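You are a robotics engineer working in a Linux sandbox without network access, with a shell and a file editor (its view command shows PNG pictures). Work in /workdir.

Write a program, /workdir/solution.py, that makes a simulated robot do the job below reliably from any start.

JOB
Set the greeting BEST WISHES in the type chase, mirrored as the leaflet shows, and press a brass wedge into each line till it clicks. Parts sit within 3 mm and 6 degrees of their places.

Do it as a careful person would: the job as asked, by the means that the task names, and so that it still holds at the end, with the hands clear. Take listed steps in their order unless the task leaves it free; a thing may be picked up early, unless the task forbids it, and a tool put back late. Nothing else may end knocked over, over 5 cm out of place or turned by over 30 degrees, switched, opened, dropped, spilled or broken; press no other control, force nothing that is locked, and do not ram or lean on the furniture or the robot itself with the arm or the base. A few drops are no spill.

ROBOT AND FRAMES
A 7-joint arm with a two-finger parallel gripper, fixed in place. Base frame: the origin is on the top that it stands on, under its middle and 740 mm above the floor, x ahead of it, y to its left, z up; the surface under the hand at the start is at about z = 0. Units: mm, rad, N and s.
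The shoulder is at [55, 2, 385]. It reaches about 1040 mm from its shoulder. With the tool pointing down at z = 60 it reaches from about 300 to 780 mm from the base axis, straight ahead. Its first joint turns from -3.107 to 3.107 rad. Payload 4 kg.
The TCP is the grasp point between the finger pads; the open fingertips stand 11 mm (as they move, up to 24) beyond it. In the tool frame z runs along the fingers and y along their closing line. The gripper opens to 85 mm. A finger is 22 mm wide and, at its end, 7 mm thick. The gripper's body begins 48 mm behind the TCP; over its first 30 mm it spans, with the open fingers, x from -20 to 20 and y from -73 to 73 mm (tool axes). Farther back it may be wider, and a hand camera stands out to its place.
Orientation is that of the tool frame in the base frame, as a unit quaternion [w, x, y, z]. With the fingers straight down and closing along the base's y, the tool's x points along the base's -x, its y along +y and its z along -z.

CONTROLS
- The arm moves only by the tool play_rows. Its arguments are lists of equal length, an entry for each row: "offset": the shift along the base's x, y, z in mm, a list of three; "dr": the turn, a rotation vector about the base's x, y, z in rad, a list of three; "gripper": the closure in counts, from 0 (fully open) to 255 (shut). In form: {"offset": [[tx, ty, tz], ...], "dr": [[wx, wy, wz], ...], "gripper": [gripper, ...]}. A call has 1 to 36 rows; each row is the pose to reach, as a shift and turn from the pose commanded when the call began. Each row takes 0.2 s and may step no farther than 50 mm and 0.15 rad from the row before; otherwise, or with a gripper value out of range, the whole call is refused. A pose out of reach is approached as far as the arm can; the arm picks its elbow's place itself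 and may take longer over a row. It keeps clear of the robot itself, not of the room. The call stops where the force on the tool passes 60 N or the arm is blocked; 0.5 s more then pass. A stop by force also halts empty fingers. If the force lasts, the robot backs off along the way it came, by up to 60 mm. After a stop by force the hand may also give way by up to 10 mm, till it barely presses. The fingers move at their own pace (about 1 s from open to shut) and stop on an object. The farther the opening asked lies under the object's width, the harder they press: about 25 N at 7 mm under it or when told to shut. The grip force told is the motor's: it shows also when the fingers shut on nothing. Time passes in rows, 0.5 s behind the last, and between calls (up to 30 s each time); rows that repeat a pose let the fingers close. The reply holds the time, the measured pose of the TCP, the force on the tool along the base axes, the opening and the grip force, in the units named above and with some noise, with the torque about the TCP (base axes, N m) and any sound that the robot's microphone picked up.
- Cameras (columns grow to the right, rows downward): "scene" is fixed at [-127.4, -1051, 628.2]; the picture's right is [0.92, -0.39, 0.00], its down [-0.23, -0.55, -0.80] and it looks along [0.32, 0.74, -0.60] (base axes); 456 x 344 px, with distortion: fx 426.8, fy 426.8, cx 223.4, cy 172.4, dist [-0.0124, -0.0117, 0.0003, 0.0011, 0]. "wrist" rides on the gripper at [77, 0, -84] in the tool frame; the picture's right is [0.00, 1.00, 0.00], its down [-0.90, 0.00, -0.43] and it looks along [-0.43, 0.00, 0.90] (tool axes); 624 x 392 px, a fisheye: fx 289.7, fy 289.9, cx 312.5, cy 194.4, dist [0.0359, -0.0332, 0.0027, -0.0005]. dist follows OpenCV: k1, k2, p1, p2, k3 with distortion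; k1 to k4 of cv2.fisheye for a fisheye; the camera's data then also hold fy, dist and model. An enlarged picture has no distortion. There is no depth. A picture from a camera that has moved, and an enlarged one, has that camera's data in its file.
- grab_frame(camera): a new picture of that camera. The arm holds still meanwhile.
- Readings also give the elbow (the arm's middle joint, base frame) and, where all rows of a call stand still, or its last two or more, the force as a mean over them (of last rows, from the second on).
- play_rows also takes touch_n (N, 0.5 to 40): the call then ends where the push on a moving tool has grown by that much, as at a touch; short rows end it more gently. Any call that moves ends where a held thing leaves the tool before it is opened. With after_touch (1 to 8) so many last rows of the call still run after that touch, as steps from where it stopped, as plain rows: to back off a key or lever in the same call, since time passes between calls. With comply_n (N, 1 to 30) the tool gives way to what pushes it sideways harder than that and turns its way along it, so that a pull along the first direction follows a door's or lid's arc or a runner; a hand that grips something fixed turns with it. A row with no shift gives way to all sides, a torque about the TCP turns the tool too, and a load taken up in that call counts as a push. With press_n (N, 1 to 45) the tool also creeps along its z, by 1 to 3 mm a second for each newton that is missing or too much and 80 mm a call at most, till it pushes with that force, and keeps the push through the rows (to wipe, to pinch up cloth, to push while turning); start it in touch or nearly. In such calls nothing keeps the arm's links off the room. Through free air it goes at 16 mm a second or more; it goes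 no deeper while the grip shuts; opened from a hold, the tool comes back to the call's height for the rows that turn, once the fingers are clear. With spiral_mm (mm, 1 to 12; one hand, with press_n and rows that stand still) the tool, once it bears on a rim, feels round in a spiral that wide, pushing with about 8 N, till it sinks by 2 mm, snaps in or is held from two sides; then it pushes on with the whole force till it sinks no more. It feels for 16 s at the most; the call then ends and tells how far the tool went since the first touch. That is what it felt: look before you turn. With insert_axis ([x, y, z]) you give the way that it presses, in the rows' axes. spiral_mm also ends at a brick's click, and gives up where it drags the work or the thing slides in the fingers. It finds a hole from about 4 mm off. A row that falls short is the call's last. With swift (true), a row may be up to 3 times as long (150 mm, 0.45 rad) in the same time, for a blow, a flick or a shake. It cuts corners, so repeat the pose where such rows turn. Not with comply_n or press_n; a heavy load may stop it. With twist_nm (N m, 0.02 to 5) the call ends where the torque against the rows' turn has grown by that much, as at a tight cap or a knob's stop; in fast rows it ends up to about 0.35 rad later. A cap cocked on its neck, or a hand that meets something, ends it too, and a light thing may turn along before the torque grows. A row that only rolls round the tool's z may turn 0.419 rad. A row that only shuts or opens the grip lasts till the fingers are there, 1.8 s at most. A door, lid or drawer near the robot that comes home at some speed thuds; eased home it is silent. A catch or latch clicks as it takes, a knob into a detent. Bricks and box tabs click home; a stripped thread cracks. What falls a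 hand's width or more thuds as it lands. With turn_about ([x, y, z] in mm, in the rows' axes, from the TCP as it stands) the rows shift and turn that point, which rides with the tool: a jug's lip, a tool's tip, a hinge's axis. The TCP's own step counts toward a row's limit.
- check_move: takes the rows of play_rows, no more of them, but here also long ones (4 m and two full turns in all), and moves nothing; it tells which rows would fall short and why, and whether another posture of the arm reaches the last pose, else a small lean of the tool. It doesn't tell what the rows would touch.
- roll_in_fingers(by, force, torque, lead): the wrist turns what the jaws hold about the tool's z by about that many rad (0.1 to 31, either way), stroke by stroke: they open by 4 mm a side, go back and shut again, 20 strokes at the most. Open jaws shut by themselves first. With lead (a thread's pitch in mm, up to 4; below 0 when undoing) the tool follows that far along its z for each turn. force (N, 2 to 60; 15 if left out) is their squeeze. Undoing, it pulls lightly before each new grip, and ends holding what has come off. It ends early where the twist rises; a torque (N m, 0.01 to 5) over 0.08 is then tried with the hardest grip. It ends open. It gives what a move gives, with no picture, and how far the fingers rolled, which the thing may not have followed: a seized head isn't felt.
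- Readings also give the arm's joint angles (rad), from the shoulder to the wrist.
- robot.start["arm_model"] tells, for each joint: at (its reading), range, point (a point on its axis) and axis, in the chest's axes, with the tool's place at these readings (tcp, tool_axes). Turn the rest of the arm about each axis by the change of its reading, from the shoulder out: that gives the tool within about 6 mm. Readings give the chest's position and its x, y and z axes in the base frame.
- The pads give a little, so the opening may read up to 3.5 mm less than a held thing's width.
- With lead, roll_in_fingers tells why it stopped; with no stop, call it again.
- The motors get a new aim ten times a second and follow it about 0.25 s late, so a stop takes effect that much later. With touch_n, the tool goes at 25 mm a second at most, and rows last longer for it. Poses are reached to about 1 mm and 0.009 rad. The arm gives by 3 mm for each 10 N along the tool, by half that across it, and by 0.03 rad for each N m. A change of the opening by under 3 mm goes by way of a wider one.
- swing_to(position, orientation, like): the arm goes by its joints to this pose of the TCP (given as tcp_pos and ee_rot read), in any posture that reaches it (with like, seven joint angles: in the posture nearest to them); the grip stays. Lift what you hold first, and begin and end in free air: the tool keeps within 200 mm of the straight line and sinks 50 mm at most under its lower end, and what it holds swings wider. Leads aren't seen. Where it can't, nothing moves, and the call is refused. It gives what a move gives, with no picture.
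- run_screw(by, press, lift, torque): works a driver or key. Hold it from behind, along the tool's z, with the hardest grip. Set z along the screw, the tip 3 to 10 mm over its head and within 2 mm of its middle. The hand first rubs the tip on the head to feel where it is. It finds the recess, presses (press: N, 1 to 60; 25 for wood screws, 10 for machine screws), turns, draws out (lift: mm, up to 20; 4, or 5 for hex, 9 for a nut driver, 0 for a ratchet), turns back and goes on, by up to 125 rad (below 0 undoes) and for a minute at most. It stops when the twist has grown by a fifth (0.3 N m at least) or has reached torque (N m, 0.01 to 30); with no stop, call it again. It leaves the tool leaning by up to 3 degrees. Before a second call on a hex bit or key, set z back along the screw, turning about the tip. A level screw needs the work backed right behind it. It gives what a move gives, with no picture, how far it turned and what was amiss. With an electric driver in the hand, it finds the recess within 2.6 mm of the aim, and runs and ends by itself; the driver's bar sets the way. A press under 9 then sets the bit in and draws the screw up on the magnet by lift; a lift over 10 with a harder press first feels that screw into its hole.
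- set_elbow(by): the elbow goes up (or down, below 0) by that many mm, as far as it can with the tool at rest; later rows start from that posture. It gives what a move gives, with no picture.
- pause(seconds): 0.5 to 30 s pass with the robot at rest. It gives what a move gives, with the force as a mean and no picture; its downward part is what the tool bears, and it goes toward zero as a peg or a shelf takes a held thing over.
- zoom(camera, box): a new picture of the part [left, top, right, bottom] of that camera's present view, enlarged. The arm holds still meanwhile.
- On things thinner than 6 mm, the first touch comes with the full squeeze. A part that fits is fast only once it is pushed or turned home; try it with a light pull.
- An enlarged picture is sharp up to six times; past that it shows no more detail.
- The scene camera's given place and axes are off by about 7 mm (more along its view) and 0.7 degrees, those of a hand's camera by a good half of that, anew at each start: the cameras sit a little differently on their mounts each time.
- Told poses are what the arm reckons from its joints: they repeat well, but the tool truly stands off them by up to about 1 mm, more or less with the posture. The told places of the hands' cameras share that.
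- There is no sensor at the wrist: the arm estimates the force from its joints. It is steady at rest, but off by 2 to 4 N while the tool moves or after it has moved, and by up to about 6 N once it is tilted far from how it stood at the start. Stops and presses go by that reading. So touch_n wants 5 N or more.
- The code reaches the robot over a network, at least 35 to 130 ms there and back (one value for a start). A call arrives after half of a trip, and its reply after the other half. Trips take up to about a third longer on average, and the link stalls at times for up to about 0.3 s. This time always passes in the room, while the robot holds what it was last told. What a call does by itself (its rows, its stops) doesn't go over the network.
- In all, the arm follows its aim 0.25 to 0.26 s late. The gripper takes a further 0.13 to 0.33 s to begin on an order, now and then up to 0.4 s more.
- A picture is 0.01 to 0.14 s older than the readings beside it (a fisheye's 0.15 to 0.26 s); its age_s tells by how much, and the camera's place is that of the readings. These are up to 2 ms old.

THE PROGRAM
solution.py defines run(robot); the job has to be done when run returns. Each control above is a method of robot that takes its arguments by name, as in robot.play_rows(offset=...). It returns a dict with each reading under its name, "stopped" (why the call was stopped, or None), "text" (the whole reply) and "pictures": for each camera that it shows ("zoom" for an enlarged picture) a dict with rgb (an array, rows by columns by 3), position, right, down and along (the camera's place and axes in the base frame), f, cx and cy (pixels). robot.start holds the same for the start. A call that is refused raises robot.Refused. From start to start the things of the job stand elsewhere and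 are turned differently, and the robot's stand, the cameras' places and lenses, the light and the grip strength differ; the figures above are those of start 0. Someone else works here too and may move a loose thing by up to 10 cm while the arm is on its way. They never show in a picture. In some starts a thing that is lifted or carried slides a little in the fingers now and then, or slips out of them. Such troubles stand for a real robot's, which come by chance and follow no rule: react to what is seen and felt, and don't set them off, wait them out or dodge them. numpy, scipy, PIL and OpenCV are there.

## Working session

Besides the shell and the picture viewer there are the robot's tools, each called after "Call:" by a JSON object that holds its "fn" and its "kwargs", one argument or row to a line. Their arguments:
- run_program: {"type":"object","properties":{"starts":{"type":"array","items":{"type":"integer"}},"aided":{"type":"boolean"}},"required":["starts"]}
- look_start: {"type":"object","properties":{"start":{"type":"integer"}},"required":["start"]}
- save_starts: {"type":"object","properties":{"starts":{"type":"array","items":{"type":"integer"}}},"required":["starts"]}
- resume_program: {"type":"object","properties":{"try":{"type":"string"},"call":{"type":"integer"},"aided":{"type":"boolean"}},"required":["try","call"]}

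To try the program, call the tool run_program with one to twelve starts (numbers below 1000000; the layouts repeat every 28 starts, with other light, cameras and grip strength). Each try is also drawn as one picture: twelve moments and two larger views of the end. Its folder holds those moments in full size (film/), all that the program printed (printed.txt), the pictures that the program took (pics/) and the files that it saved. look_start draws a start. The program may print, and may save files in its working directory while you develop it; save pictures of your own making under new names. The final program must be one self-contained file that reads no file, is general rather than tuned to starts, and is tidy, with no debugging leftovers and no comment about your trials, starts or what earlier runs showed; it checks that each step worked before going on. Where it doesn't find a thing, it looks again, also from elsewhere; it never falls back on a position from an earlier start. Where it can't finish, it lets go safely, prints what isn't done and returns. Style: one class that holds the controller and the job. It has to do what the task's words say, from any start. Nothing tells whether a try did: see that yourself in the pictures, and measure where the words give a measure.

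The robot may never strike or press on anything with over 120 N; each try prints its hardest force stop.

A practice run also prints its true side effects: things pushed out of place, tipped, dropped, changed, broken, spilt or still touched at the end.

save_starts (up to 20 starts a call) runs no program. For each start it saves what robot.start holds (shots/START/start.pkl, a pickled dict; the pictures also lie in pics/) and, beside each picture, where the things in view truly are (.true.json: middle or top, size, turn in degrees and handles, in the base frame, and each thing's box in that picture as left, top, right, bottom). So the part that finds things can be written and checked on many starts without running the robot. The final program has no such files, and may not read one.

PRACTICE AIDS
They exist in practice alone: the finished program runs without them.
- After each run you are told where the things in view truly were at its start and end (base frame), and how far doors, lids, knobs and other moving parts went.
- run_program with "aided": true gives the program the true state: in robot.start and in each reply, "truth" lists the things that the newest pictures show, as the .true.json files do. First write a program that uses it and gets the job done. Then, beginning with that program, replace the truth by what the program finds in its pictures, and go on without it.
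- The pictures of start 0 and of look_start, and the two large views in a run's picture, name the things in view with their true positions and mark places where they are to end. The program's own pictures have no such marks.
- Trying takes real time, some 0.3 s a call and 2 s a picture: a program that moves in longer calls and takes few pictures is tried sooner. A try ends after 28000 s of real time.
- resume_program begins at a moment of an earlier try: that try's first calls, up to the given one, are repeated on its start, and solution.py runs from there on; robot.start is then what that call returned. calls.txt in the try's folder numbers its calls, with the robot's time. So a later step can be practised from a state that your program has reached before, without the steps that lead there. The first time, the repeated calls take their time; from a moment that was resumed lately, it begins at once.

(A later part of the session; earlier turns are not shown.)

```bash
cd /workdir; wc -l src/*; cat build.py; cat src/a_head.py
```

```text
    81 src/a_head.py
    40 src/b_glyphs.py
   219 src/c_helpers.py
   355 src/d_arm.py
   565 src/e_sight.py
   616 src/f_job.py
     2 src/y_run.py
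   172 src/z_dev.py
  2050 total
import sys,glob
mode=sys.argv[1] if len(sys.argv)>1 else 'dev'
files=['a_head','b_glyphs','c_helpers','d_arm','e_sight','f_job']+(['y_run'] if mode=='final' else ['z_dev'])
parts=[open(f'/workdir/src/{f}.py').read().strip('\n') for f in files]
glue={'d_arm':'\n\n\n','y_run':'\n\n\n','z_dev':'\n\n\n'}
out=''
for f,p in zip(files,parts): out+=(glue.get(f,'\n\n') if out else '')+p
dest=sys.argv[2] if len(sys.argv)>2 else '/workdir/solution.py'
open(dest,'w').write(out+'\n'); compile(out,dest,'exec'); print(dest,out.count('\n')+1,'lines')
"""Sets BEST WISHES in the type chase and locks each line with a brass wedge.

Lengths are in mm and angles in rad; poses are 4 x 4 matrices in the base frame.
A part's frame lies in the middle of its foot, with x along the line and z up through its face.
The chase's frame is turned like a set part's: its lines begin at +x, the red arrows lie at -x.
The leaflet's frame lies in the middle of its foot edge, with y pointing back to the wall.
"""
import contextlib
import itertools
from types import SimpleNamespace as Record

import cv2
import numpy as np
from scipy.spatial.transform import Rotation

# The job, in the leaflet's order: where each line lies in the chase, and what goes into it.
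LINES = ((22.4, ("flower", "B", "E", "S", "T", "flower", "wedge")),
         (-22.4, ("W", "I", "S", "H", "E", "S", "wedge")))

# The parts. A and R are spare letters.
WIDTHS = {"flower": 20, "B": 19, "E": 17.5, "S": 16, "T": 20.5, "W": 29, "I": 12, "H": 22.5,
          "R": 21.5, "A": 23.5, "wedge": 14}
SYMMETRIC = ("flower", "I", "wedge")
DEPTH, BODY, RELIEF = 24.0, 21.0, 2.0
TAPER_HEIGHT, TAPER_INSET = 5.5, 3.0
SHADED_RIM = 0.25  # of a held part: it is lost in the shade between the fingers

# The chase and the trays.
CHASE_HALF = (84.2, 54.8)
CHASE_TOP, CHASE_FLOOR = 18.8, 10.0
LINE_END, LINE_HALF, CHAMFER = 64.2, 12.4, 0.9
ARROW = ((-78.8, -6.5), (-67.8, 0.0), (-78.8, 6.5))
PLATE = ((-30.0, -51.4), (30.0, -51.4), (30.0, -40.4), (-30.0, -40.4))
TRAY_FLOOR, TRAY_RIM = 4.0, 12.5
TRAY_RANGE, CLUTTER = 365.0, 30.0  # farther beside the leaflet, trays hold other people's things

# The leaflet's sheet, its lean, its darkest pictures and its grey ones. The wall is behind it,
# and the leaflets of other workplaces may stand beside it.
SHEET, LEAN = (420, 306), np.radians(30)
WALL, NEXT_LEAFLET = 185.0, 470.0
DARK_PICTURES = (((-197, 206), (-118, 191), (-107, 239), (-186, 252)),
                 ((-158, 31), (-58, 13), (-46, 73), (-144, 89)),
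                 ((50, 13), (157, 13), (157, 82), (50, 82)))
GREY_PICTURES = ((-198, 281, 193, 302), (-100, 189, -20, 236), (12, 189, 105, 235),
                 (135, 189, 206, 232), (-203, 102, -120, 163), (-85, 102, 0, 163),
                 (35, 99, 103, 164))

# The robot's stand as boxes (low corner, high corner): foot, plate, column and post.
STAND = (((-106, -106, 0), (106, 106, 66)), ((-92, -122, 62), (122, 230, 102)),
         ((10, -50, 100), (110, 50, 440)), ((-90, 150, 100), (-20, 220, 1200)))

# The hand behind the fingers as balls (x, y, z, radius) in the tool frame.
HAND_BALLS = ((0, 0, -72, 24), (0, 24, -80, 23), (0, -24, -80, 23), (0, 0, -120, 40),
              (0, 0, -155, 41), (0, 0, -195, 42), (0, 0, -235, 44), (0, 0, -275, 48),
              (0, 0, -310, 50), (-41, 0, -96, 20), (-41, 0, -112, 20), (81, 0, -99, 21),
              (54, 0, -114, 13), (61, 0, -153, 21), (61, 32, -153, 21), (61, -32, -153, 21))
FINGER_HALF, FINGER_BACK, FULL_OPENING = 11.0, 13.5, 85.0
DRAGGING_COST = 11.0  # a hold that is more awkward than this is worse than dragging the part
GRIP_HEIGHT = 12.0    # of the fingertips over the foot of a part that is to be set
CARRY_HEIGHT = 80.0   # of the TCP: a held part then clears the set type
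HOVER = 50.0          # how far back from a hold the hand has its close look
RELEASE = 28.5        # the opening at which the fingers let go between the lines
SIGHT = np.array([-0.216, 0.0, 0.976])  # the camera's free line of sight past the fingers

# The map of the table: its low corner, its cell and its number of cells.
MAP_CORNER, MAP_CELL, MAP_SHAPE = np.array([-500.0, -1100.0]), 4.0, (420, 550)

# Weights for the logarithms of red, green and blue that are larger inside an outline than
# outside it; ANY takes any contrast. Colours are balanced so that the table has TABLE_TONES.
WARM, INK, RED, GREEN = (1, 0, -1), (0, -1, 0.3), (1, -1, 0), (-0.5, 1, -0.5)
DARK, SLATE, ANY = (-0.4, -0.5, -0.1), (-0.4, -0.6, 1), (0, 0, 0)
TABLE_TONES = (0.0, 0.2, 0.0)

# The scores at which a fitted part is taken as being in its seat, as likely and as sure.
SEATED, LIKELY, SURE = 0.45, 0.55, 0.68

# How far a part may be off a guess (shifts and turns) if it rests flat, and if it leans.
RESTING, LEANING = (2, 2, 0.15, 0.003, 0.003, 0.08), (3, 3, 3, 0.2, 0.2, 0.1)

# Turns that lay a standing part on each of its sides, the foot first.
SIDES = np.pi / 2 * np.array([(0, 0, 0), (1, 0, 0), (-1, 0, 0), (0, 1, 0), (0, -1, 0), (2, 0, 0)])
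```

```bash
cd /workdir; cat src/f_job.py | head -420
```

```text
    # ---- Looking around

    def look(self, target, distance, radius, yaw=None):
        """Takes the camera to a steep and free view of the target, and gives the picture."""
        states = grid((0,), (0,), (0,), np.radians(np.arange(0, 360, 15)),
                      np.radians((-20, -10, 0, 12, 25, 40, 55)), (0,))
        poses = tool_poses(states)
        rays = poses[:, :3, :3] @ SIGHT
        poses[:, :3, 3] = target - distance * rays - poses[:, :3, :3] @ self.mount[:3, 3]
        sight = target - rays[:, None] * np.linspace(30, distance, 16)[:, None]
        blocked = np.minimum(self.leaflet_distance(sight), self.stand_distance(sight)) < 15
        wish, weight = (tool_state(self.tool())[3], 0.3) if yaw is None else (yaw, 3.0)
        costs = (self.posture(poses)[1] + 8 * (1 + rays[:, 2]) + 8 * blocked.mean(1)
                 + weight * abs(wrap(states[:, 3] - wish)))
        costs[self.clearance(poses, FULL_OPENING, load=self.load()) < 15] = np.inf
        order = [index for index in np.argsort(costs)[:12] if np.isfinite(costs[index])]
        self.travel(*poses[order])
        if not self.held:
            self.set_opening(FULL_OPENING)
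        return self.zoom(target, radius)

    def scan(self, target, distance=430, radius=240, yaw=None):
        """Looks at a stretch of the table, and enlarges what is new there or gone from it."""
        view = self.look(target, distance, radius, yaw)
        self.see_chase(view)
        self.chart(view)
        hidden = self.hidden(view, self.solids(view))
        spots = self.spots(view, hidden)
        known = [middle(part) for part in self.parts if part.kind and part.score > SURE]
        places = [spot for spot in spots if not any(length(spot - place) < 14 for place in known)]
        places += [place for place in map(middle, self.parts)
                   if not sample(hidden.view(np.uint8), self.project(view, [place]))[0]
                   and not any(length(spot - place) < 14 for spot in spots)]
        while places:
            toward = np.mean([way for way in places - places[0] if length(way) < 80], axis=0)
            centre = places[0] + unit(toward) * min(length(toward), 38)
            self.observe(self.zoom(centre, 72))
            places = [place for place in places if length(place - centre) > 45]

    def table_spots(self, along=(-310, 30, 370), out=(-40, -370)):
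        """Places that are spread over the table before the leaflet, in a winding order."""
        places = [(x, y, 0) for row, y in enumerate(out) for x in along[::1 - 2 * (row % 2)]]
        return to_base(self.leaflet, places)

    def find_leaflet(self):
        """The leaflet, seen by the fixed camera, marks the workplace and the wall behind it."""
        start = self.tool()
        self.glide(moved(start, max(0, 390 - start[2, 3]) * UP), step=40)
        view = self.view_of(self.robot.grab_frame(camera="scene")["pictures"]["scene"])
        likeness, pose = self.spot_leaflet(view, np.radians(np.arange(0, 360, 3)),
                                           np.arange(200, 900, 12))
        if likeness < 0.55:
            turn = -0.5 * np.sign(self.reading["joint angles"][0]) * UP
            self.glide(frame(self.shoulder, turn) @ frame(-self.shoulder) @ self.tool(), step=40)
            raise RuntimeError("the leaflet is not in view")
        self.leaflet = pose

    def measure_chase(self):
        """Finds the chase before the leaflet, and measures it and the camera from four sides."""
        spread = 8 + 25 * min(self.setbacks, 8)
        spot = to_base(self.leaflet, (30, -240, 0)) + self.random.normal(0, spread, 3) * (1, 1, 0)
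        view = self.look(spot, 430, 260)
        self.set_balance(view)
        centre = to_base(self.spot_chase(view)[1], CHASE_TOP * UP)
        bearing = heading(centre - self.shoulder)
        turns = np.array([-1.9, -0.6, 0.6, 1.9]) * np.copysign(1, -self.reading["joint angles"][6])
        if not self.calibrate([self.look(centre, distance, 125, bearing + turn)
                               for turn, distance in zip(turns, (210, 300, 210, 300))]):
            raise RuntimeError("the chase is not found")

    def survey(self):
        """Measures the leaflet and lists the parts on the table."""
        for shift in (0, -90, 90):
            if self.leaflet_margin > 10:
                with contextlib.suppress(RuntimeError):
                    facing = heading(self.leaflet[:3, 1])
                    self.fit_leaflet(self.look(self.on_sheet((shift, 120)), 480, 270, facing))
        for spot in self.table_spots():
            with contextlib.suppress(RuntimeError):
                self.scan(spot)
        self.surveyed = True

    def find_chase(self):
        """Looks for the chase around its last place, from higher up."""
        for distance, radius in ((330, 200), (450, 280)):
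            if self.see_chase(self.look(self.chase[:3, 3], distance, radius,
                                        self.random.uniform(-np.pi, np.pi) if distance > 400 else None)):
                return
        raise RuntimeError("the chase is not where it was")

    def search(self, kind):
        """Looks at whatever is in doubt, then over the whole table, until such a part is known."""
        needed = [slot.kind for slot in self.slots if slot.seat is None] + ["A", "R"]
        known = [part.kind for part in self.parts]
        doubtful = [part for part in self.parts if known.count(part.kind) > needed.count(part.kind)]
        doubtful = [middle(part) for part in sorted(doubtful, key=lambda part: part.score)
                    if length(middle(part) - self.chase[:3, 3]) < 700]
        doubtful.sort(key=lambda place: length(place - self.tool()[:3, 3]))
        looks = [(place, 230, 70, None) for place in doubtful[:6]]
        looks += [(spot, 370, 210, None) for spot in self.table_spots((-410, -140, 140, 410), (-470, -220, 30))]
        looks += [(place, 230, 70, self.random.uniform(-np.pi, np.pi)) for place in doubtful]
        for place, *how in looks:
            with contextlib.suppress(RuntimeError):
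                self.scan(place + self.random.normal(0, 8, 3) * (1, 1, 0), *how)
            if any(part.kind == kind for part in self.parts):
                return
        self.setbacks += 10
        raise RuntimeError(f"no {kind} is found")

    # ---- Picking up

    def setting_holds(self, part, slot):
        """Holds from which a standing part goes straight into the slot, the fingers to the free side."""
        holds = []
        if part.kind != slot.kind or part.pose[2, 2] < 0.99:
            return holds
        shift = -max(0.0, FINGER_HALF + 2.3 - WIDTHS[part.kind] / 2)
        flips = (0, np.pi) if part.kind in SYMMETRIC else (0,)
        for flip, yaw, rise in grid(flips, (0, np.pi), (0, 2)):
            hand = tool_poses([shift, 0, GRIP_HEIGHT + rise + fingertip(DEPTH), yaw, 0, 0])[0]
            hold = Record(pose=part.pose @ frame(turn=flip * UP) @ hand @ frame(self.aim_error),
                          grip=np.linalg.inv(hand), width=DEPTH, spread=DEPTH)
            hold.cost = rise / 3 + self.setting_strain(slot, hold.grip)
            holds.append(hold)
        return holds

    @staticmethod
    def landings(grip):
        """The sides on which a part that is held like this can be put down, the foot first."""
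        ups = np.array([grip[:3, :3] @ frame(turn=side)[2, :3] for side in SIDES])
        tilts = np.degrees(np.arctan2(ups[:, 0], -ups[:, 2]))
        return np.flatnonzero((abs(ups[:, 1]) < 0.25) & (tilts > -47) & (tilts < 66))

    def carrying_holds(self, part, skews, rolls):
        """Holds of any tilt that serve to take a part to a better place or to stand it up.

        The hand may be askew or lean sideways; the closing fingers then turn the part square.
        """
        holds = []
        for axis, sign, tilt in itertools.product((0, 1), (1, -1), np.radians(np.arange(-40, 61, 10))):
            across, width = sign * part.pose[:3, axis], (WIDTHS[part.kind], DEPTH)[axis]
            down = unit(across * across[2] - UP)
            axes = frame(middle(part))
            axes[:3, :3] = np.array([np.cross(across, down), across, down]).T
            hand = axes @ frame(turn=(0, tilt, 0))
            sides = self.landings(np.linalg.inv(hand) @ part.pose)
            if abs(across[2]) > 0.6 or not len(sides):
                continue
            cost = 4 + max(tilt, -2 * tilt) + 3 * abs(across[2]) + 20 * (sides[0] > 0) + 20 * (sides[0] > 4)
            turns = [(skew, roll, changed(np.eye(4), (0, 0, 0, 0, 0, skew), axes)
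                      @ changed(np.eye(4), (0, 0, 0, roll, 0, 0), axes))
                     for skew, roll in np.radians(grid(skews, rolls))]
            later_up = part.pose[:3, :3] @ frame(turn=SIDES[sides[0]])[2, :3]
            later_floor = (to_base(part.pose, corners(part.kind)) @ later_up).min()
            for rise, depth in ((4, 9), (3, 5), (7, 8), (7, 4)):
                hand[:3, 3] = middle(part) + rise * UP + (depth - fingertip(width)) * hand[:3, 2]
                tips = to_base(hand, grid((-FINGER_HALF, FINGER_HALF), (0,), (fingertip(width),)))
                hand[:3, 3] += later_up * max(0.0, later_floor + 3 - (tips @ later_up).min())
                grip = np.linalg.inv(hand) @ part.pose
                holds += [Record(pose=turn @ hand, grip=grip, width=width,
                                 spread=width + 20 * abs(skew) + 12 * abs(roll),
                                 cost=cost + 5 * abs(skew) + 9 * abs(roll) + (rise - depth + 5) / 6)
                          for skew, roll, turn in turns]
        return holds

    def best_hold(self, part, holds):
        """The best of the holds that the arm reaches and that leave room for the hand, if any."""
        if not holds:
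            return None
        poses = np.array([hold.pose for hold in holds])
        costs = np.array([hold.cost for hold in holds])
        costs += np.maximum(self.posture(poses)[1], self.posture(poses @ frame(-HOVER * UP))[1])
        costs += 0.15 * abs(wrap(heading(poses[:, :3, 1]) - heading(self.tool()[:3, 1])))
        for failed in self.failed_holds:
            apart = (poses - failed)[:, :3] * (30, 30, 30, 1)
            costs += 3 * (length(apart.reshape(len(poses), -1)) < 9)
        best = Record(cost=np.inf)
        for index in np.argsort(costs):
            if costs[index] >= best.cost:
                break
            hold = holds[index]
            room = self.clearance(hold.pose[None], hold.width, part)[0] + 0.5
            for play in (16, 10, 6) if room > 1 else ():
                way = np.array([hold.pose @ frame(-back * UP) for back in (0, 8, 18, 32, HOVER)])
                gap = min(room, self.clearance(way, hold.spread + play, part).min())
                cost = costs[index] + (16 - play) / 12 + max(0, 4 - gap) / 2
                if gap > 1 and cost < best.cost:
                    best = Record(pose=hold.pose, grip=hold.grip.copy(), width=hold.width, cost=cost,
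                                  opening=hold.spread + play, hover=way[-1], part=part, pull=None)
        return best if np.isfinite(best.cost) else None

    def pulls(self, part):
        """Free ways along the table on which a part gets out of a tight corner, the best first."""
        choices = grid(np.radians(np.arange(0, 360, 15)), (40, 60, 80, 100, 125))
        pulls = level(choices[:, 0]) * choices[:, 1:]
        ends = middle(part) + pulls
        costs = length(ends - self.shoulder) / 60 - np.minimum(self.room_distance(ends), 100) / 15
        around = (ends * (1, 1, 0))[:, None] + 32 * level(np.arange(12) * np.pi / 6) + 6 * UP
        costs += 1.5 * (self.gaps(around, 0, part).min(1) < 0)
        body = to_base(part.pose, corners(part.kind)) + 3 * UP
        body += 6 * unit((body - middle(part)) * (1, 1, 0))
        gaps = [self.gaps(body + np.linspace(0.2, 1, 12)[:, None, None] * pull, 0, part).min() for pull in pulls]
        return pulls[[index for index in np.argsort(costs) if gaps[index] > 0]]

    def dragging_hold(self, part):
        """A way to slide the part elsewhere with the shut fingers on its top, if there is one."""
        angles = np.radians(grid(range(0, 360, 10), range(-20, 61, 10), range(-48, 49, 12)))
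        poses = tool_poses(np.c_[np.zeros((len(angles), 3)), angles])
        tips = grid((-FINGER_HALF, FINGER_HALF), (-7, 7), (fingertip(0),)) @ poses[:, :3, :3].transpose(0, 2, 1)
        weights = np.exp(-tips[..., 2:] / 1.5)
        lowest = np.c_[((tips * weights).sum(1) / weights.sum(1))[:, :2], tips[..., 2].min(1)]
        top = np.r_[middle(part)[:2], to_base(part.pose, corners(part.kind))[:, 2].max()]
        back = frame(-HOVER * UP)
        for pull in self.pulls(part)[:12]:
            poses[:, :3, 3] = top - 3 * unit(pull) - lowest
            ends = poses + np.outer(np.r_[pull, 0], (0, 0, 0, 1))
            costs = np.max([self.posture(way)[1] for way in (poses, ends, poses @ back)], 0)
            costs += length(angles[:, 1:])
            within = np.flatnonzero(np.isfinite(costs))
            if not len(within):
                continue
            gaps = np.min([self.clearance(way[within], 0, part) for way in
                           (poses, (poses + ends) / 2, ends, poses @ back, ends @ back)], 0)
            if gaps.max() > 0:
                best = within[np.argmin(costs[within] + np.where(gaps > 0, np.maximum(10 - gaps, 0) / 3, np.inf))]
                return Record(pose=poses[best], cost=DRAGGING_COST, opening=0, part=part, pull=pull,
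                              hover=poses[best] @ back)
        return None

    def choose_hold(self, part, slot):
        """A hold on the part, as plain as the room around it allows; None if there is none."""
        hold = self.best_hold(part, self.setting_holds(part, slot))
        if hold is None or hold.cost > 4:
            hold = self.best_hold(part, self.setting_holds(part, slot)
                                  + self.carrying_holds(part, (0, -10, 10, -20, 20), (0,)))
        if hold is None or hold.cost > 9:
            hold = self.best_hold(part, self.setting_holds(part, slot) + self.carrying_holds(
                part, np.arange(-32, 33, 8), np.arange(-24, 25, 8)))
        if hold is None or DRAGGING_COST < hold.cost < 20:
            hold = self.dragging_hold(part) or hold
        return hold

    def choose_part(self, slot):
        """A hold on what has to be picked up next."""
        wanted = [part for part in self.parts if part.kind and len(self.floors(middle(part))) > 1]
        if not wanted and not any(part.kind == slot.kind for part in self.parts):
            self.search(slot.kind)
        wanted = wanted or [part for part in self.parts if part.kind == slot.kind]
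        in_the_way = [part for part in self.parts if part.kind not in (None, "A", "R")
                      and any(0 < length(middle(part) - middle(other)) < 90 for other in wanted)]
        for parts in (wanted, in_the_way):
            holds = [hold for hold in (self.choose_hold(part, slot) for part in parts) if hold]
            if holds:
                return min(holds, key=lambda hold: hold.cost
                           + length(middle(hold.part) - self.tool()[:3, 3]) / 400)
        self.scan(middle(wanted[0]), 330, 150, self.random.uniform(-np.pi, np.pi))
        raise RuntimeError(f"the hand finds no room at the {wanted[0].kind}")

    def fetch(self, slot):
        """Goes to the part, has a close look at it and picks it up."""
        hold = self.choose_part(slot)
        for _ in range(4):
            kind, place = hold.part.kind, middle(hold.part)
            self.failed_holds.append(hold.pose)
            self.set_opening(hold.opening)
            self.travel(hold.hover)
            known = list(self.parts)
            self.observe(self.zoom(place, 55))
            fresh = [part for part in self.parts if part.kind == kind
                     and length(middle(part) - place) < 25 and not any(part is old for old in known)]
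            if not fresh:
                self.scan(place, 330, 170)
                raise RuntimeError(f"the {kind} is not where it was")
            self.failed_holds.pop()
            hold = self.choose_hold(fresh[0], slot)
            if hold is None:
                raise RuntimeError(f"the hand finds no room at the {kind}")
            offset = difference(hold.hover, self.tool())
            if length(offset[:3]) < 20 and length(offset[3:]) < 0.25:
                break
        else:
            self.set_opening(hold.opening)
            self.travel(hold.hover)
        self.set_opening(hold.opening)
        self.glide(hold.hover, rest=1)
        if hold.pull is None:
            self.pick_up(hold)
        else:
            self.drag(hold)

    def give_up(self, hold):
        self.set_opening(hold.opening)
        self.glide(hold.hover)
        self.failed_holds.append(hold.pose)
        self.dropped.add(hold.part.kind)
        raise RuntimeError(f"the fingers did not get hold of the {hold.part.kind}")

    def drag(self, hold):
        self.glide(moved(hold.pose, 6 * UP), touch=12, rest=1)
        self.glide(moved(hold.pose, -2 * UP), step=1.5, touch=8, rest=1)
        self.glide(moved(self.tool(), hold.pull - 1.5 * UP), step=5, touch=25, rest=1)
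        self.play([moved(self.tool(), 8 * UP), *self.straight(self.tool() @ frame(-HOVER * UP), 25)])
        self.rise()
        self.dropped.add(hold.part.kind)
        self.failed_holds.append(hold.pose)
        self.fall = middle(hold.part) + hold.pull / 2

    def pick_up(self, hold):
        if not self.glide(hold.pose, touch=12, rest=1):
            self.give_up(hold)
        self.set_opening(hold.width - 8)
        if not -3.5 < self.opening() - hold.width < 2:
            self.give_up(hold)
        self.parts = [part for part in self.parts if part is not hold.part]
        self.failed_holds.append(hold.pose)
        self.held = Record(kind=hold.part.kind, width=self.opening(), grip=hold.grip, trusted=True,
                           aim=hold.grip)
        self.rise()
        self.check_hold()

    def rise(self):
        """Takes the hand up to the carrying height: straight up if there is room, else backwards."""
        start = self.tool()
        lowest = start[2, 3] - 35 if self.held is None else to_base(start, self.load())[:, 2].min()
        height = CARRY_HEIGHT - 35 - lowest
        if height > 1:
            back = -start[:3, 2]
            ways = [[moved(start, lift * UP), moved(start, height * UP + away * (back - back[2] * UP))]
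                    for lift, away in ((12, 0), (5, HOVER), (2, 2 * HOVER))]
            rooms = [self.clearance(np.array(way[1:]), self.opening(), load=self.load())[0]
                     if np.isfinite(self.posture(np.array(way))[1]).all() else -np.inf for way in ways]
            first, last = ways[np.argmax(np.minimum(rooms, 8))]
            self.play([first if height > 12 else last, *self.straight(last, 20, first)])

    def check_hold(self):
        """Notices a part that has slipped out of the fingers."""
        if self.held and self.opening() < self.held.width - 3:
            self.dropped.add(self.held.kind)
            self.fall = to_base(self.tool() @ self.held.grip, (0, 0, 0)) * (1, 1, 0)
            kind, self.held = self.held.kind, None
            raise RuntimeError(f"the {kind} slipped out of the fingers")

    # ---- Putting down

    def let_go(self, opening):
        kind, pose = self.held.kind, self.tool() @ self.held.grip
        self.held = None
        self.set_opening(opening)
        return Record(kind=kind, pose=pose, score=LIKELY)

    def free_spots(self):
        """Places on the bare table or in a tray that are handy and well away from everything."""
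        table = grow((self.plain > 0) | (self.ground == 0), -5) & grow(self.ground == 0, -9)
        spots = self.cells.reshape(MAP_SHAPE + (3,)) + self.ground[..., None] * UP
        spots = spots[::5, ::5][(table | grow(self.ground == TRAY_FLOOR, -7))[::5, ::5]]
        room = np.min([box_distance(to_local(pose, spots + 10 * UP), low, high)
                       for pose, low, high in self.low_boxes()] + [self.room_distance(spots) - 40], 0)
        radius = length((spots - self.shoulder)[:, :2])
        costs = (length(spots - self.tool()[:3, 3]) / 300 + length(spots - self.chase[:3, 3]) / 600
                 + np.maximum(60 - room, 0) / 10 + np.maximum(abs(radius - 470) - 130, 0) / 20)
        return spots[[index for index in np.argsort(costs)[:150] if room[index] > 30]]

    def prospects(self, kind, places):
        """For a part that rests on the same side at each place, how awkward its next hold is."""
        part = Record(kind=kind, pose=places[0])
        slots = [slot for slot in self.open_slots() if slot.kind == kind]
        if not slots:
            return 0.0
        holds = self.setting_holds(part, slots[0]) or self.carrying_holds(part, (0,), (0,))
        poses = places[:, None] @ np.linalg.inv([hold.grip for hold in holds])
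        strains = self.posture(poses.reshape(-1, 4, 4), 2.8)[1].reshape(len(places), -1)
        costs = np.minimum([hold.cost for hold in holds], 50.0)
        return np.minimum(strains + costs - costs.min(), 10).min(1)

    def choose_landing(self, spots):
        """Poses for the held part at the first of the spots that suits the arm, standing if it can."""
        kind, grip, back = self.held.kind, np.linalg.inv(self.held.grip), frame(-HOVER * UP)
        for side, spot in itertools.product(self.landings(self.held.grip), spots):
            places = np.array([resting(kind, frame(turn=yaw * UP) @ frame(turn=SIDES[side]), spot)
                               for yaw in np.radians(np.arange(0, 360, 15))])
            poses = places @ grip
            costs = self.posture(poses)[1] + self.posture(poses @ back)[1] + self.prospects(kind, places)
            lifted = poses + np.outer((0, 0, 6, 0), (0, 0, 0, 1))
            room = np.minimum(self.clearance(lifted, self.held.width + 16),
                              self.clearance(poses @ back, self.held.width + 16))
            good = np.flatnonzero((costs < 2.5) & (room > 4))
            if len(good):
                costs += 0.3 * abs(wrap(heading(poses[:, :3, 1]) - heading(self.tool()[:3, 1])))
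                costs += self.random.uniform(0, self.regrips, len(costs))
                return places[good[np.argsort(costs[good])[:4]]]
        raise RuntimeError("there is no free place for the held part")

    def put_down(self):
        """Puts the held part on a free spot, from where it can be gripped anew."""
        self.see_hold()
        places = self.choose_landing(self.free_spots())
        lift = (CARRY_HEIGHT - 33) * UP
        index = self.travel(*[moved(place @ np.linalg.inv(self.held.grip), lift) for place in places])
        place = places[index]
        self.observe(self.zoom(place[:3, 3], 70))
        if any(length(middle(part) - place[:3, 3]) < 42 for part in self.parts):
            raise RuntimeError("the free spot is taken")
        self.see_hold()
        goal = place @ np.linalg.inv(self.held.grip)
        self.glide(moved(goal, 25 * UP))
        self.glide(moved(goal, -0.5 * UP), touch=8, rest=1)
        self.check_hold()
        part = self.let_go(self.held.width + 16)
        self.glide(self.tool() @ frame(-HOVER * UP))
        self.parts.append(part)
        self.regrips += 1
        self.setbacks += self.regrips > 3

    # ---- Setting

    def seat_for(self, slot):
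        """Where the part belongs, in the chase's frame; a wedge goes to the middle of the gap."""
        x = slot.x
        before = self.slots[slot.number - 1]
```

```bash
cd /workdir; sed -n 414,620p src/f_job.py; cat src/z_dev.py
```

```text
    # ---- Setting

    def seat_for(self, slot):
        """Where the part belongs, in the chase's frame; a wedge goes to the middle of the gap."""
        x = slot.x
        before = self.slots[slot.number - 1]
        if slot.kind == "wedge":
            end = before.x if before.seat is None else before.seat[0, 3]
            x = (end - WIDTHS[before.kind] / 2 - LINE_END) / 2
        return frame((x, slot.y, CHASE_FLOOR))

    def over_slot(self, slot, grip, heights=(0, CARRY_HEIGHT - 45), back=0.0):
        """Tool poses that hold a part so high over its seat, and so far back from its neighbour."""
        seat = self.chase @ self.seat_for(slot)
        return np.array([seat @ frame((-back, 0, height)) @ np.linalg.inv(grip) for height in heights])

    def setting_strain(self, slot, grip):
        """How awkward it is to set a part that is held like this (inf: the hand has no room)."""
        poses = self.over_slot(slot, grip)
        return self.posture(poses)[1].max() if self.clearance(poses, RELEASE).min() > 0 else np.inf

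    def suits(self, slot):
        """Whether the part, as it is held, can be set with the fingers clear of chase and type."""
        held = self.held
        if held.kind != slot.kind or not held.trusted or abs(held.grip[1, 1]) < 0.99:
            return False
        pads = to_local(held.grip, grid((-FINGER_HALF, FINGER_HALF), (0,),
                                        fingertip(DEPTH) - np.array([0, 12])))
        return (pads[:, 2].min() > CHASE_TOP - CHASE_FLOOR + 0.4 and held.grip[2, 2] < -0.93
                and (slot.first or pads[:, 0].max() < WIDTHS[slot.kind] / 2 + 0.3)
                and np.isfinite(self.setting_strain(slot, held.grip)))

    def set_part(self, slot):
        """Lowers the held part into the line and slides it up to its neighbour."""
        last = slot.kind == "wedge" or self.slots[slot.number + 1].seat is not None
        before = self.slots[slot.number - 1]
        slack = 0.0 if slot.first or before.seat is None else max(0.0, before.x - before.seat[0, 3])
        back = 0.0 if last else 2.2 + slack
        self.travel(self.over_slot(slot, self.held.grip, back=back)[1])
        if not self.see_chase(self.zoom(to_base(self.chase, (slot.x, slot.y, CHASE_TOP)), 110)):
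            return self.find_chase()
        self.held.trusted = self.see_hold()
        self.learn_aim()
        entry, above, high = self.over_slot(slot, self.held.grip, (0.3, 13, 26), back)
        if not self.suits(slot) or length(difference(high, self.tool())[:2]) > 15:
            return
        self.glide(high)
        self.glide(above, touch=12, rest=1)
        self.settle(above)
        self.glide(entry, step=4, touch=14, rest=1)
        self.check_hold()
        if slot.kind == "wedge" and self.tool()[2, 3] < entry[2, 3] + 5:
            self.push_home(slot, entry, (2, 4, 6))
        elif self.tool()[2, 3] > entry[2, 3] + 2.5:
            self.glide(high)
            raise RuntimeError(f"the {slot.kind} did not go into the line")
        elif not last:
            self.glide(self.over_slot(slot, self.held.grip, (0.3,), -0.9)[0], step=1, touch=9, rest=2)
        self.let_go(RELEASE)
        slot.seat, self.regrips = self.seat_for(slot), 0
        self.glide(moved(self.tool(), 40 * UP), rest=2)
        self.check_seats([slot], self.zoom(to_base(self.chase, (slot.x, slot.y, CHASE_TOP)), 75))

    def learn_aim(self):
        """Corrects later holds by a share of how far the held part sits off where it was meant to."""
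        if self.held.aim is not None:
            miss = (self.held.grip - self.held.aim)[:3, 3] * (1, 0, 1)
            if length(miss) < 4:
                self.aim_error = np.clip(self.aim_error + 0.4 * miss, -3, 3)
            self.held.aim = None

    def push_home(self, slot, contact, depths):
        """Presses step by step past the pose of first contact until the wedge clicks."""
        for depth in depths:
            self.glide(moved(contact, -depth * UP), step=1.5, touch=20, rest=1)
            if slot.clicked or self.reading["ft_force"][2] > 25:
                break

    def press(self, slot):
        """Presses a wedge with the shut fingers; one that is still fast does not click again."""
        seat = self.chase @ slot.seat
        hands = [seat @ tool_poses([-6, 0, BODY + fingertip(0), yaw, 0, 0])[0] for yaw in (0, np.pi)]
        hands.sort(key=lambda hand: self.posture(hand[None])[1][0])
        contact = hands[self.travel(*[moved(hand, 30 * UP) for hand in hands])]
        self.set_opening(0)
        self.glide(contact, step=5, touch=10)
        self.push_home(slot, self.tool(), (3, 5, 7, 9, 12, 15))
        firm = self.reading["ft_force"][2] > 10 and abs(self.tool()[2, 3] - contact[2, 3]) < 3
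        slot.clicked, slot.doubted = slot.clicked or slot.doubted and firm, False
        self.glide(moved(contact, 30 * UP))
        if not slot.clicked and not slot.doubted:
            self.setbacks += 2
            self.unset(slot)
            self.checked.discard(slot.y)
            raise RuntimeError("the wedge did not click")

    def unset(self, slot):
        """Counts a slot's part as loose again, so that it is looked at and set anew."""
        self.parts.append(Record(kind=slot.kind, pose=self.chase @ slot.seat, score=0.0))
        self.dropped.add(slot.kind)
        self.fall = to_base(self.chase, slot.seat[:3, 3])
        slot.seat, slot.clicked, slot.doubted = None, False, False

    def misplaced(self, slots, view):
        """The slots whose parts the picture does not show in their places."""
        if not self.see_chase(view):
            return slots
        self.tint_glare(view)
        wrong = []
        for slot in slots:
            seat = self.seat_for(slot)
            part = self.see_seat(view, slot, seat)
            error = difference(np.linalg.inv(self.chase) @ part.pose, seat)
            leeway = 4.0 if slot.clicked or slot.doubted else 2.8
            if part.score > SEATED and abs(error[0]) < leeway and length(error[3:]) < 0.025 * leeway:
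                slot.seat = frame(seat[:3, 3] + (error[0] * (slot.kind != "wedge"), 0, 0))
            else:
                wrong.append(slot)
        return wrong

    def check_seats(self, slots, view):
        """Parts that looks from several sides do not show in their places count as loose again."""
        wrong = self.misplaced(slots, view)
        for y in (0, -110, -60):
            if wrong:
                self.look(to_base(self.chase, (self.random.uniform(-1, 1) * y, y, CHASE_TOP)), 220, 60)
                wrong = self.misplaced(wrong, self.zoom(to_base(self.chase, CHASE_TOP * UP), 110))
        for slot in wrong:
            self.unset(slot)
        if wrong:
            raise RuntimeError(f"the {wrong[0].kind} is not in its place")

    def check_line(self, y):
        view = self.look(to_base(self.chase, (0, y, CHASE_TOP)), 220, 100)
        self.check_seats([slot for slot in self.slots if slot.y == y and slot.seat is not None], view)
        self.checked.add(y)

    # ---- The job

    def open_slots(self):
        return [slot for slot in self.slots
                if slot.seat is None or slot.kind == "wedge" and not slot.clicked]

    def step(self):
        """Does the next thing that the state of the work calls for."""
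        empty = [slot for slot in self.slots if slot.seat is None]
        loose = [slot for slot in self.open_slots() if slot.seat is not None]
        if self.leaflet is None:
            self.find_leaflet()
        elif self.chase is None:
            self.measure_chase()
        elif not self.surveyed:
            self.survey()
        elif self.fall is not None:
            place, self.fall = self.fall, None
            self.scan(place, 330, 170)
        elif self.held and empty and self.suits(empty[0]):
            self.set_part(empty[0])
        elif self.held:
            self.put_down()
        elif loose:
            self.press(loose[0])
        elif not empty:
            self.withdraw()
            self.finished = not self.open_slots()
        elif empty[0].kind == "wedge" and empty[0].y not in self.checked:
            self.check_line(empty[0].y)
        else:
            self.fetch(empty[0])

    def attempt(self, action):
        """Runs an action; after a setback the hand is taken up, so that the work can go on."""
        try:
            action()
        except (RuntimeError, ValueError, self.robot.Refused) as trouble:
            print(f"Setback: {trouble}")
            self.setbacks += 1
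            if self.leaflet is not None:
                with contextlib.suppress(RuntimeError, self.robot.Refused):
                    self.rise()
                    self.check_hold()

    def withdraw(self):
        """Leaves the hand high over the chase, with a last look at both lines."""
        view = self.look(to_base(self.chase, CHASE_TOP * UP), 260, 110)
        self.check_seats([slot for slot in self.slots if slot.seat is not None], view)

    def work(self):
        for _ in range(200):
            if not self.finished and self.setbacks <= 45:
                self.attempt(self.step)
        for _ in range(3):
            if self.held:
                self.attempt(self.put_down)
        if self.chase is not None and not self.finished:
            self.attempt(self.withdraw)
        for slot in self.open_slots():
            line = 1 + [y for y, _ in LINES].index(slot.y)
            print(f"Not done: the {slot.kind} in line {line} is not",
                  "in its place" if slot.seat is None else "pressed home")
        if not self.open_slots():
            print("Both lines are set and their wedges have clicked.")
import pickle, time, traceback, sys, builtins


def print(*a, **k):
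    with open("dev.txt", "a") as f:
        builtins.print(*a, file=f)


def _r(a, n=1):
    return np.round(np.asarray(a, float), n).tolist()


def _p(pose):
    r = Rotation.from_matrix(pose[:3, :3])
    return f"{_r(pose[:3, 3])} yaw {np.degrees(heading(pose[:3, 0])):.1f} tilt {np.degrees(np.arccos(np.clip(pose[2, 2], -1, 1))):.1f}"


STATE = ("leaflet", "leaflet_margin", "chase", "parts", "held", "slots", "mount_error", "balance", "dropped", "checked")


class Dev(Typesetter):
    log = None
    limit = None

    def say(self, *a):
        print(f"[{self.reading['time']:.0f}s #{len(self.log or ())}]", *a)

    def view_of(self, picture):
        view = super().view_of(picture)
        if self.log is None:
            self.log = []
        names = [f.name for f in traceback.extract_stack()[-7:-2]]
        view.number = len(self.log)
        entry = dict(by=names, reading={k: v for k, v in self.reading.items() if k not in ("pictures", "truth", "arm_model")},
                     state={k: getattr(self, k) for k in STATE}, picture={k: v for k, v in picture.items() if k != "rgb"},
                     png=cv2.imencode(".png", picture["rgb"])[1], maps=cv2.imencode(".png", (self.plain + 1).astype(np.uint8))[1])
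        self.log.append(1)
        with open("views.pkl", "ab") as f:
            pickle.dump(entry, f)
        return view

    def note(self, reply):
        super().note(reply)
        if reply["stopped"] or "out of reach" in reply["text"] and "elbow" not in traceback.extract_stack()[-2].name or reply.get("heard"):
            self.say("  !", str(reply["stopped"]).replace("the force on the tool changed by as much as was asked; the commanded pose now lies on the row's line, as far along as the tool got", "touch"), reply.get("heard"), "F", reply["ft_force"], "at", reply["tcp_pos"], "w", reply["grip_width"],
                     "OUT" if "out of reach" in reply["text"] else "", [f.name for f in traceback.extract_stack()[-6:-2]])

    def unwind(self):
        self.say("unwind", self.reading["joint angles"])
        super().unwind()
        self.say("unwound", self.reading["joint angles"], self.reading["tcp_pos"])

    def calibrate(self, views):
        ok = super().calibrate(views)
        self.say("calibrate", ok, _r(self.mount_error[:3], 2), _r(np.degrees(self.mount_error[3:]), 2), ok and _p(self.chase), "balance", _r(self.balance, 2))
        return ok

    def fit_leaflet(self, view):
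        old = self.leaflet
        super().fit_leaflet(view)
        self.say("leaflet", _p(old), "->", _p(self.leaflet), self.leaflet_margin)

    def survey(self):
        super().survey()
        self.say("parts", " ".join(f"{p.kind}:{p.score:.2f}" for p in self.parts))
        if self.limit == "explore":
            self.setbacks = 100

    def pick_up(self, hold):
        self.say("pick", hold.part.kind, _p(hold.part.pose), "score", round(hold.part.score, 2), "cost", round(hold.cost, 1), "open", round(hold.opening),
                 "tool", _r(np.degrees(tool_state(hold.pose)[3:]), 0))
        super().pick_up(hold)

    def drag(self, hold):
        self.say("drag", hold.part.kind, _p(hold.part.pose), "pull", _r(hold.pull), "tool", _r(np.degrees(tool_state(hold.pose)[3:]), 0))
        super().drag(hold)

    def see_hold(self):
        old = self.held.grip
        ok = super().see_hold()
        d = difference(self.held.grip @ frame((0, 0, 15)), old @ frame((0, 0, 15)))
        if not ok or length(d[:3]) > 2 or length(d[3:]) > 0.05:
          self.say("  hold", ok, _r(d[:3]), _r(np.degrees(d[3:])), "w", self.opening())
        return ok

    def see_chase(self, view, **k):
        old = self.chase
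        ok = super().see_chase(view, **k)
        d = difference(np.linalg.inv(old) @ self.chase, np.eye(4))
        if "scan" in traceback.extract_stack()[-2].name and length(d[:3]) < 6:
            pass
        elif not ok or length(d[:3]) > 2.5 or length(d[3:]) > 0.015:
            self.say("  chase", ok, _r(d[:3]), _r(np.degrees(d[3:])))
        return ok

    def see_seat(self, view, slot, seat):
        part = super().see_seat(view, slot, seat)
        d = difference(np.linalg.inv(self.chase) @ part.pose, seat)
        if part.score < 0.66 or length(d[:3]) > 1.2 or length(d[3:]) > 0.04:
          self.say("  seat", slot.kind, _r(d[:3]), _r(np.degrees(d[3:])), round(part.share, 2), round(part.agree, 2))
        return part

    def put_down(self):
        self.say("put_down", self.held.kind)
        super().put_down()

    def search(self, kind):
        self.say("search", kind)
        super().search(kind)

    repressed = False
    corrupt = ()

    def withdraw(self):
        if not self.repressed and not self.open_slots():
            self.repressed = True
            self.listen({"heard": "pop"})
            for slot in self.open_slots():
                Typesetter.press(self, slot)
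        super().withdraw()

    def fetch(self, slot):
        if slot.number in self.corrupt:
            self.corrupt = [n for n in self.corrupt if n != slot.number]
            rng = np.random.default_rng(slot.number)
            if slot.number % 2:
                self.say("CORRUPT chase")
                self.chase = moved(self.chase, 85 * level(rng.uniform(0, 6.28)), 0.25 * UP)
            else:
                self.say("CORRUPT", slot.kind)
                for part in self.parts:
                    if part.kind == slot.kind:
                        part.pose = moved(part.pose, 95 * level(rng.uniform(0, 6.28)), 0.5 * UP)
        super().fetch(slot)

    def press(self, slot):
        self.say("press")
        super().press(slot)


def resumed(robot, run, index):
    class R:
        start = pickle.load(open(f"/workdir/runs/{run}/start.pkl", "rb"))
    t = Dev(R)
    t.robot, t.reading = robot, robot.start
    with open(f"/workdir/runs/{run}/views.pkl", "rb") as f:
        for _ in range(index + 1):
            e = pickle.load(f)
    for k, v in e["state"].items():
        setattr(t, k, v)
    for slot in t.slots:
        slot.doubted = getattr(slot, "doubted", False)
    t.plain = cv2.imdecode(e["maps"], 0).astype(np.float32) - 1
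    t.survey_map()
    t.surveyed = True
    t.grip = max(0, int(round(3 * (85 - (t.held.width - 8 if t.held else t.opening())))))
    return t


def run(robot):
    t = resumed(robot, *RESUME) if RESUME else Dev(robot)
    exec(HOOK)
    pickle.dump({k: v for k, v in robot.start.items() if k != "truth"}, open("start.pkl", "wb"))
    t.limit = LIMIT
    t.work()
    t.say("END setbacks", t.setbacks, "open", len(t.open_slots()), "cpu", round(time.process_time()))
    builtins.print("END setbacks", t.setbacks, "open", len(t.open_slots()))


LIMIT = None
RESUME = None
HOOK = ""
```

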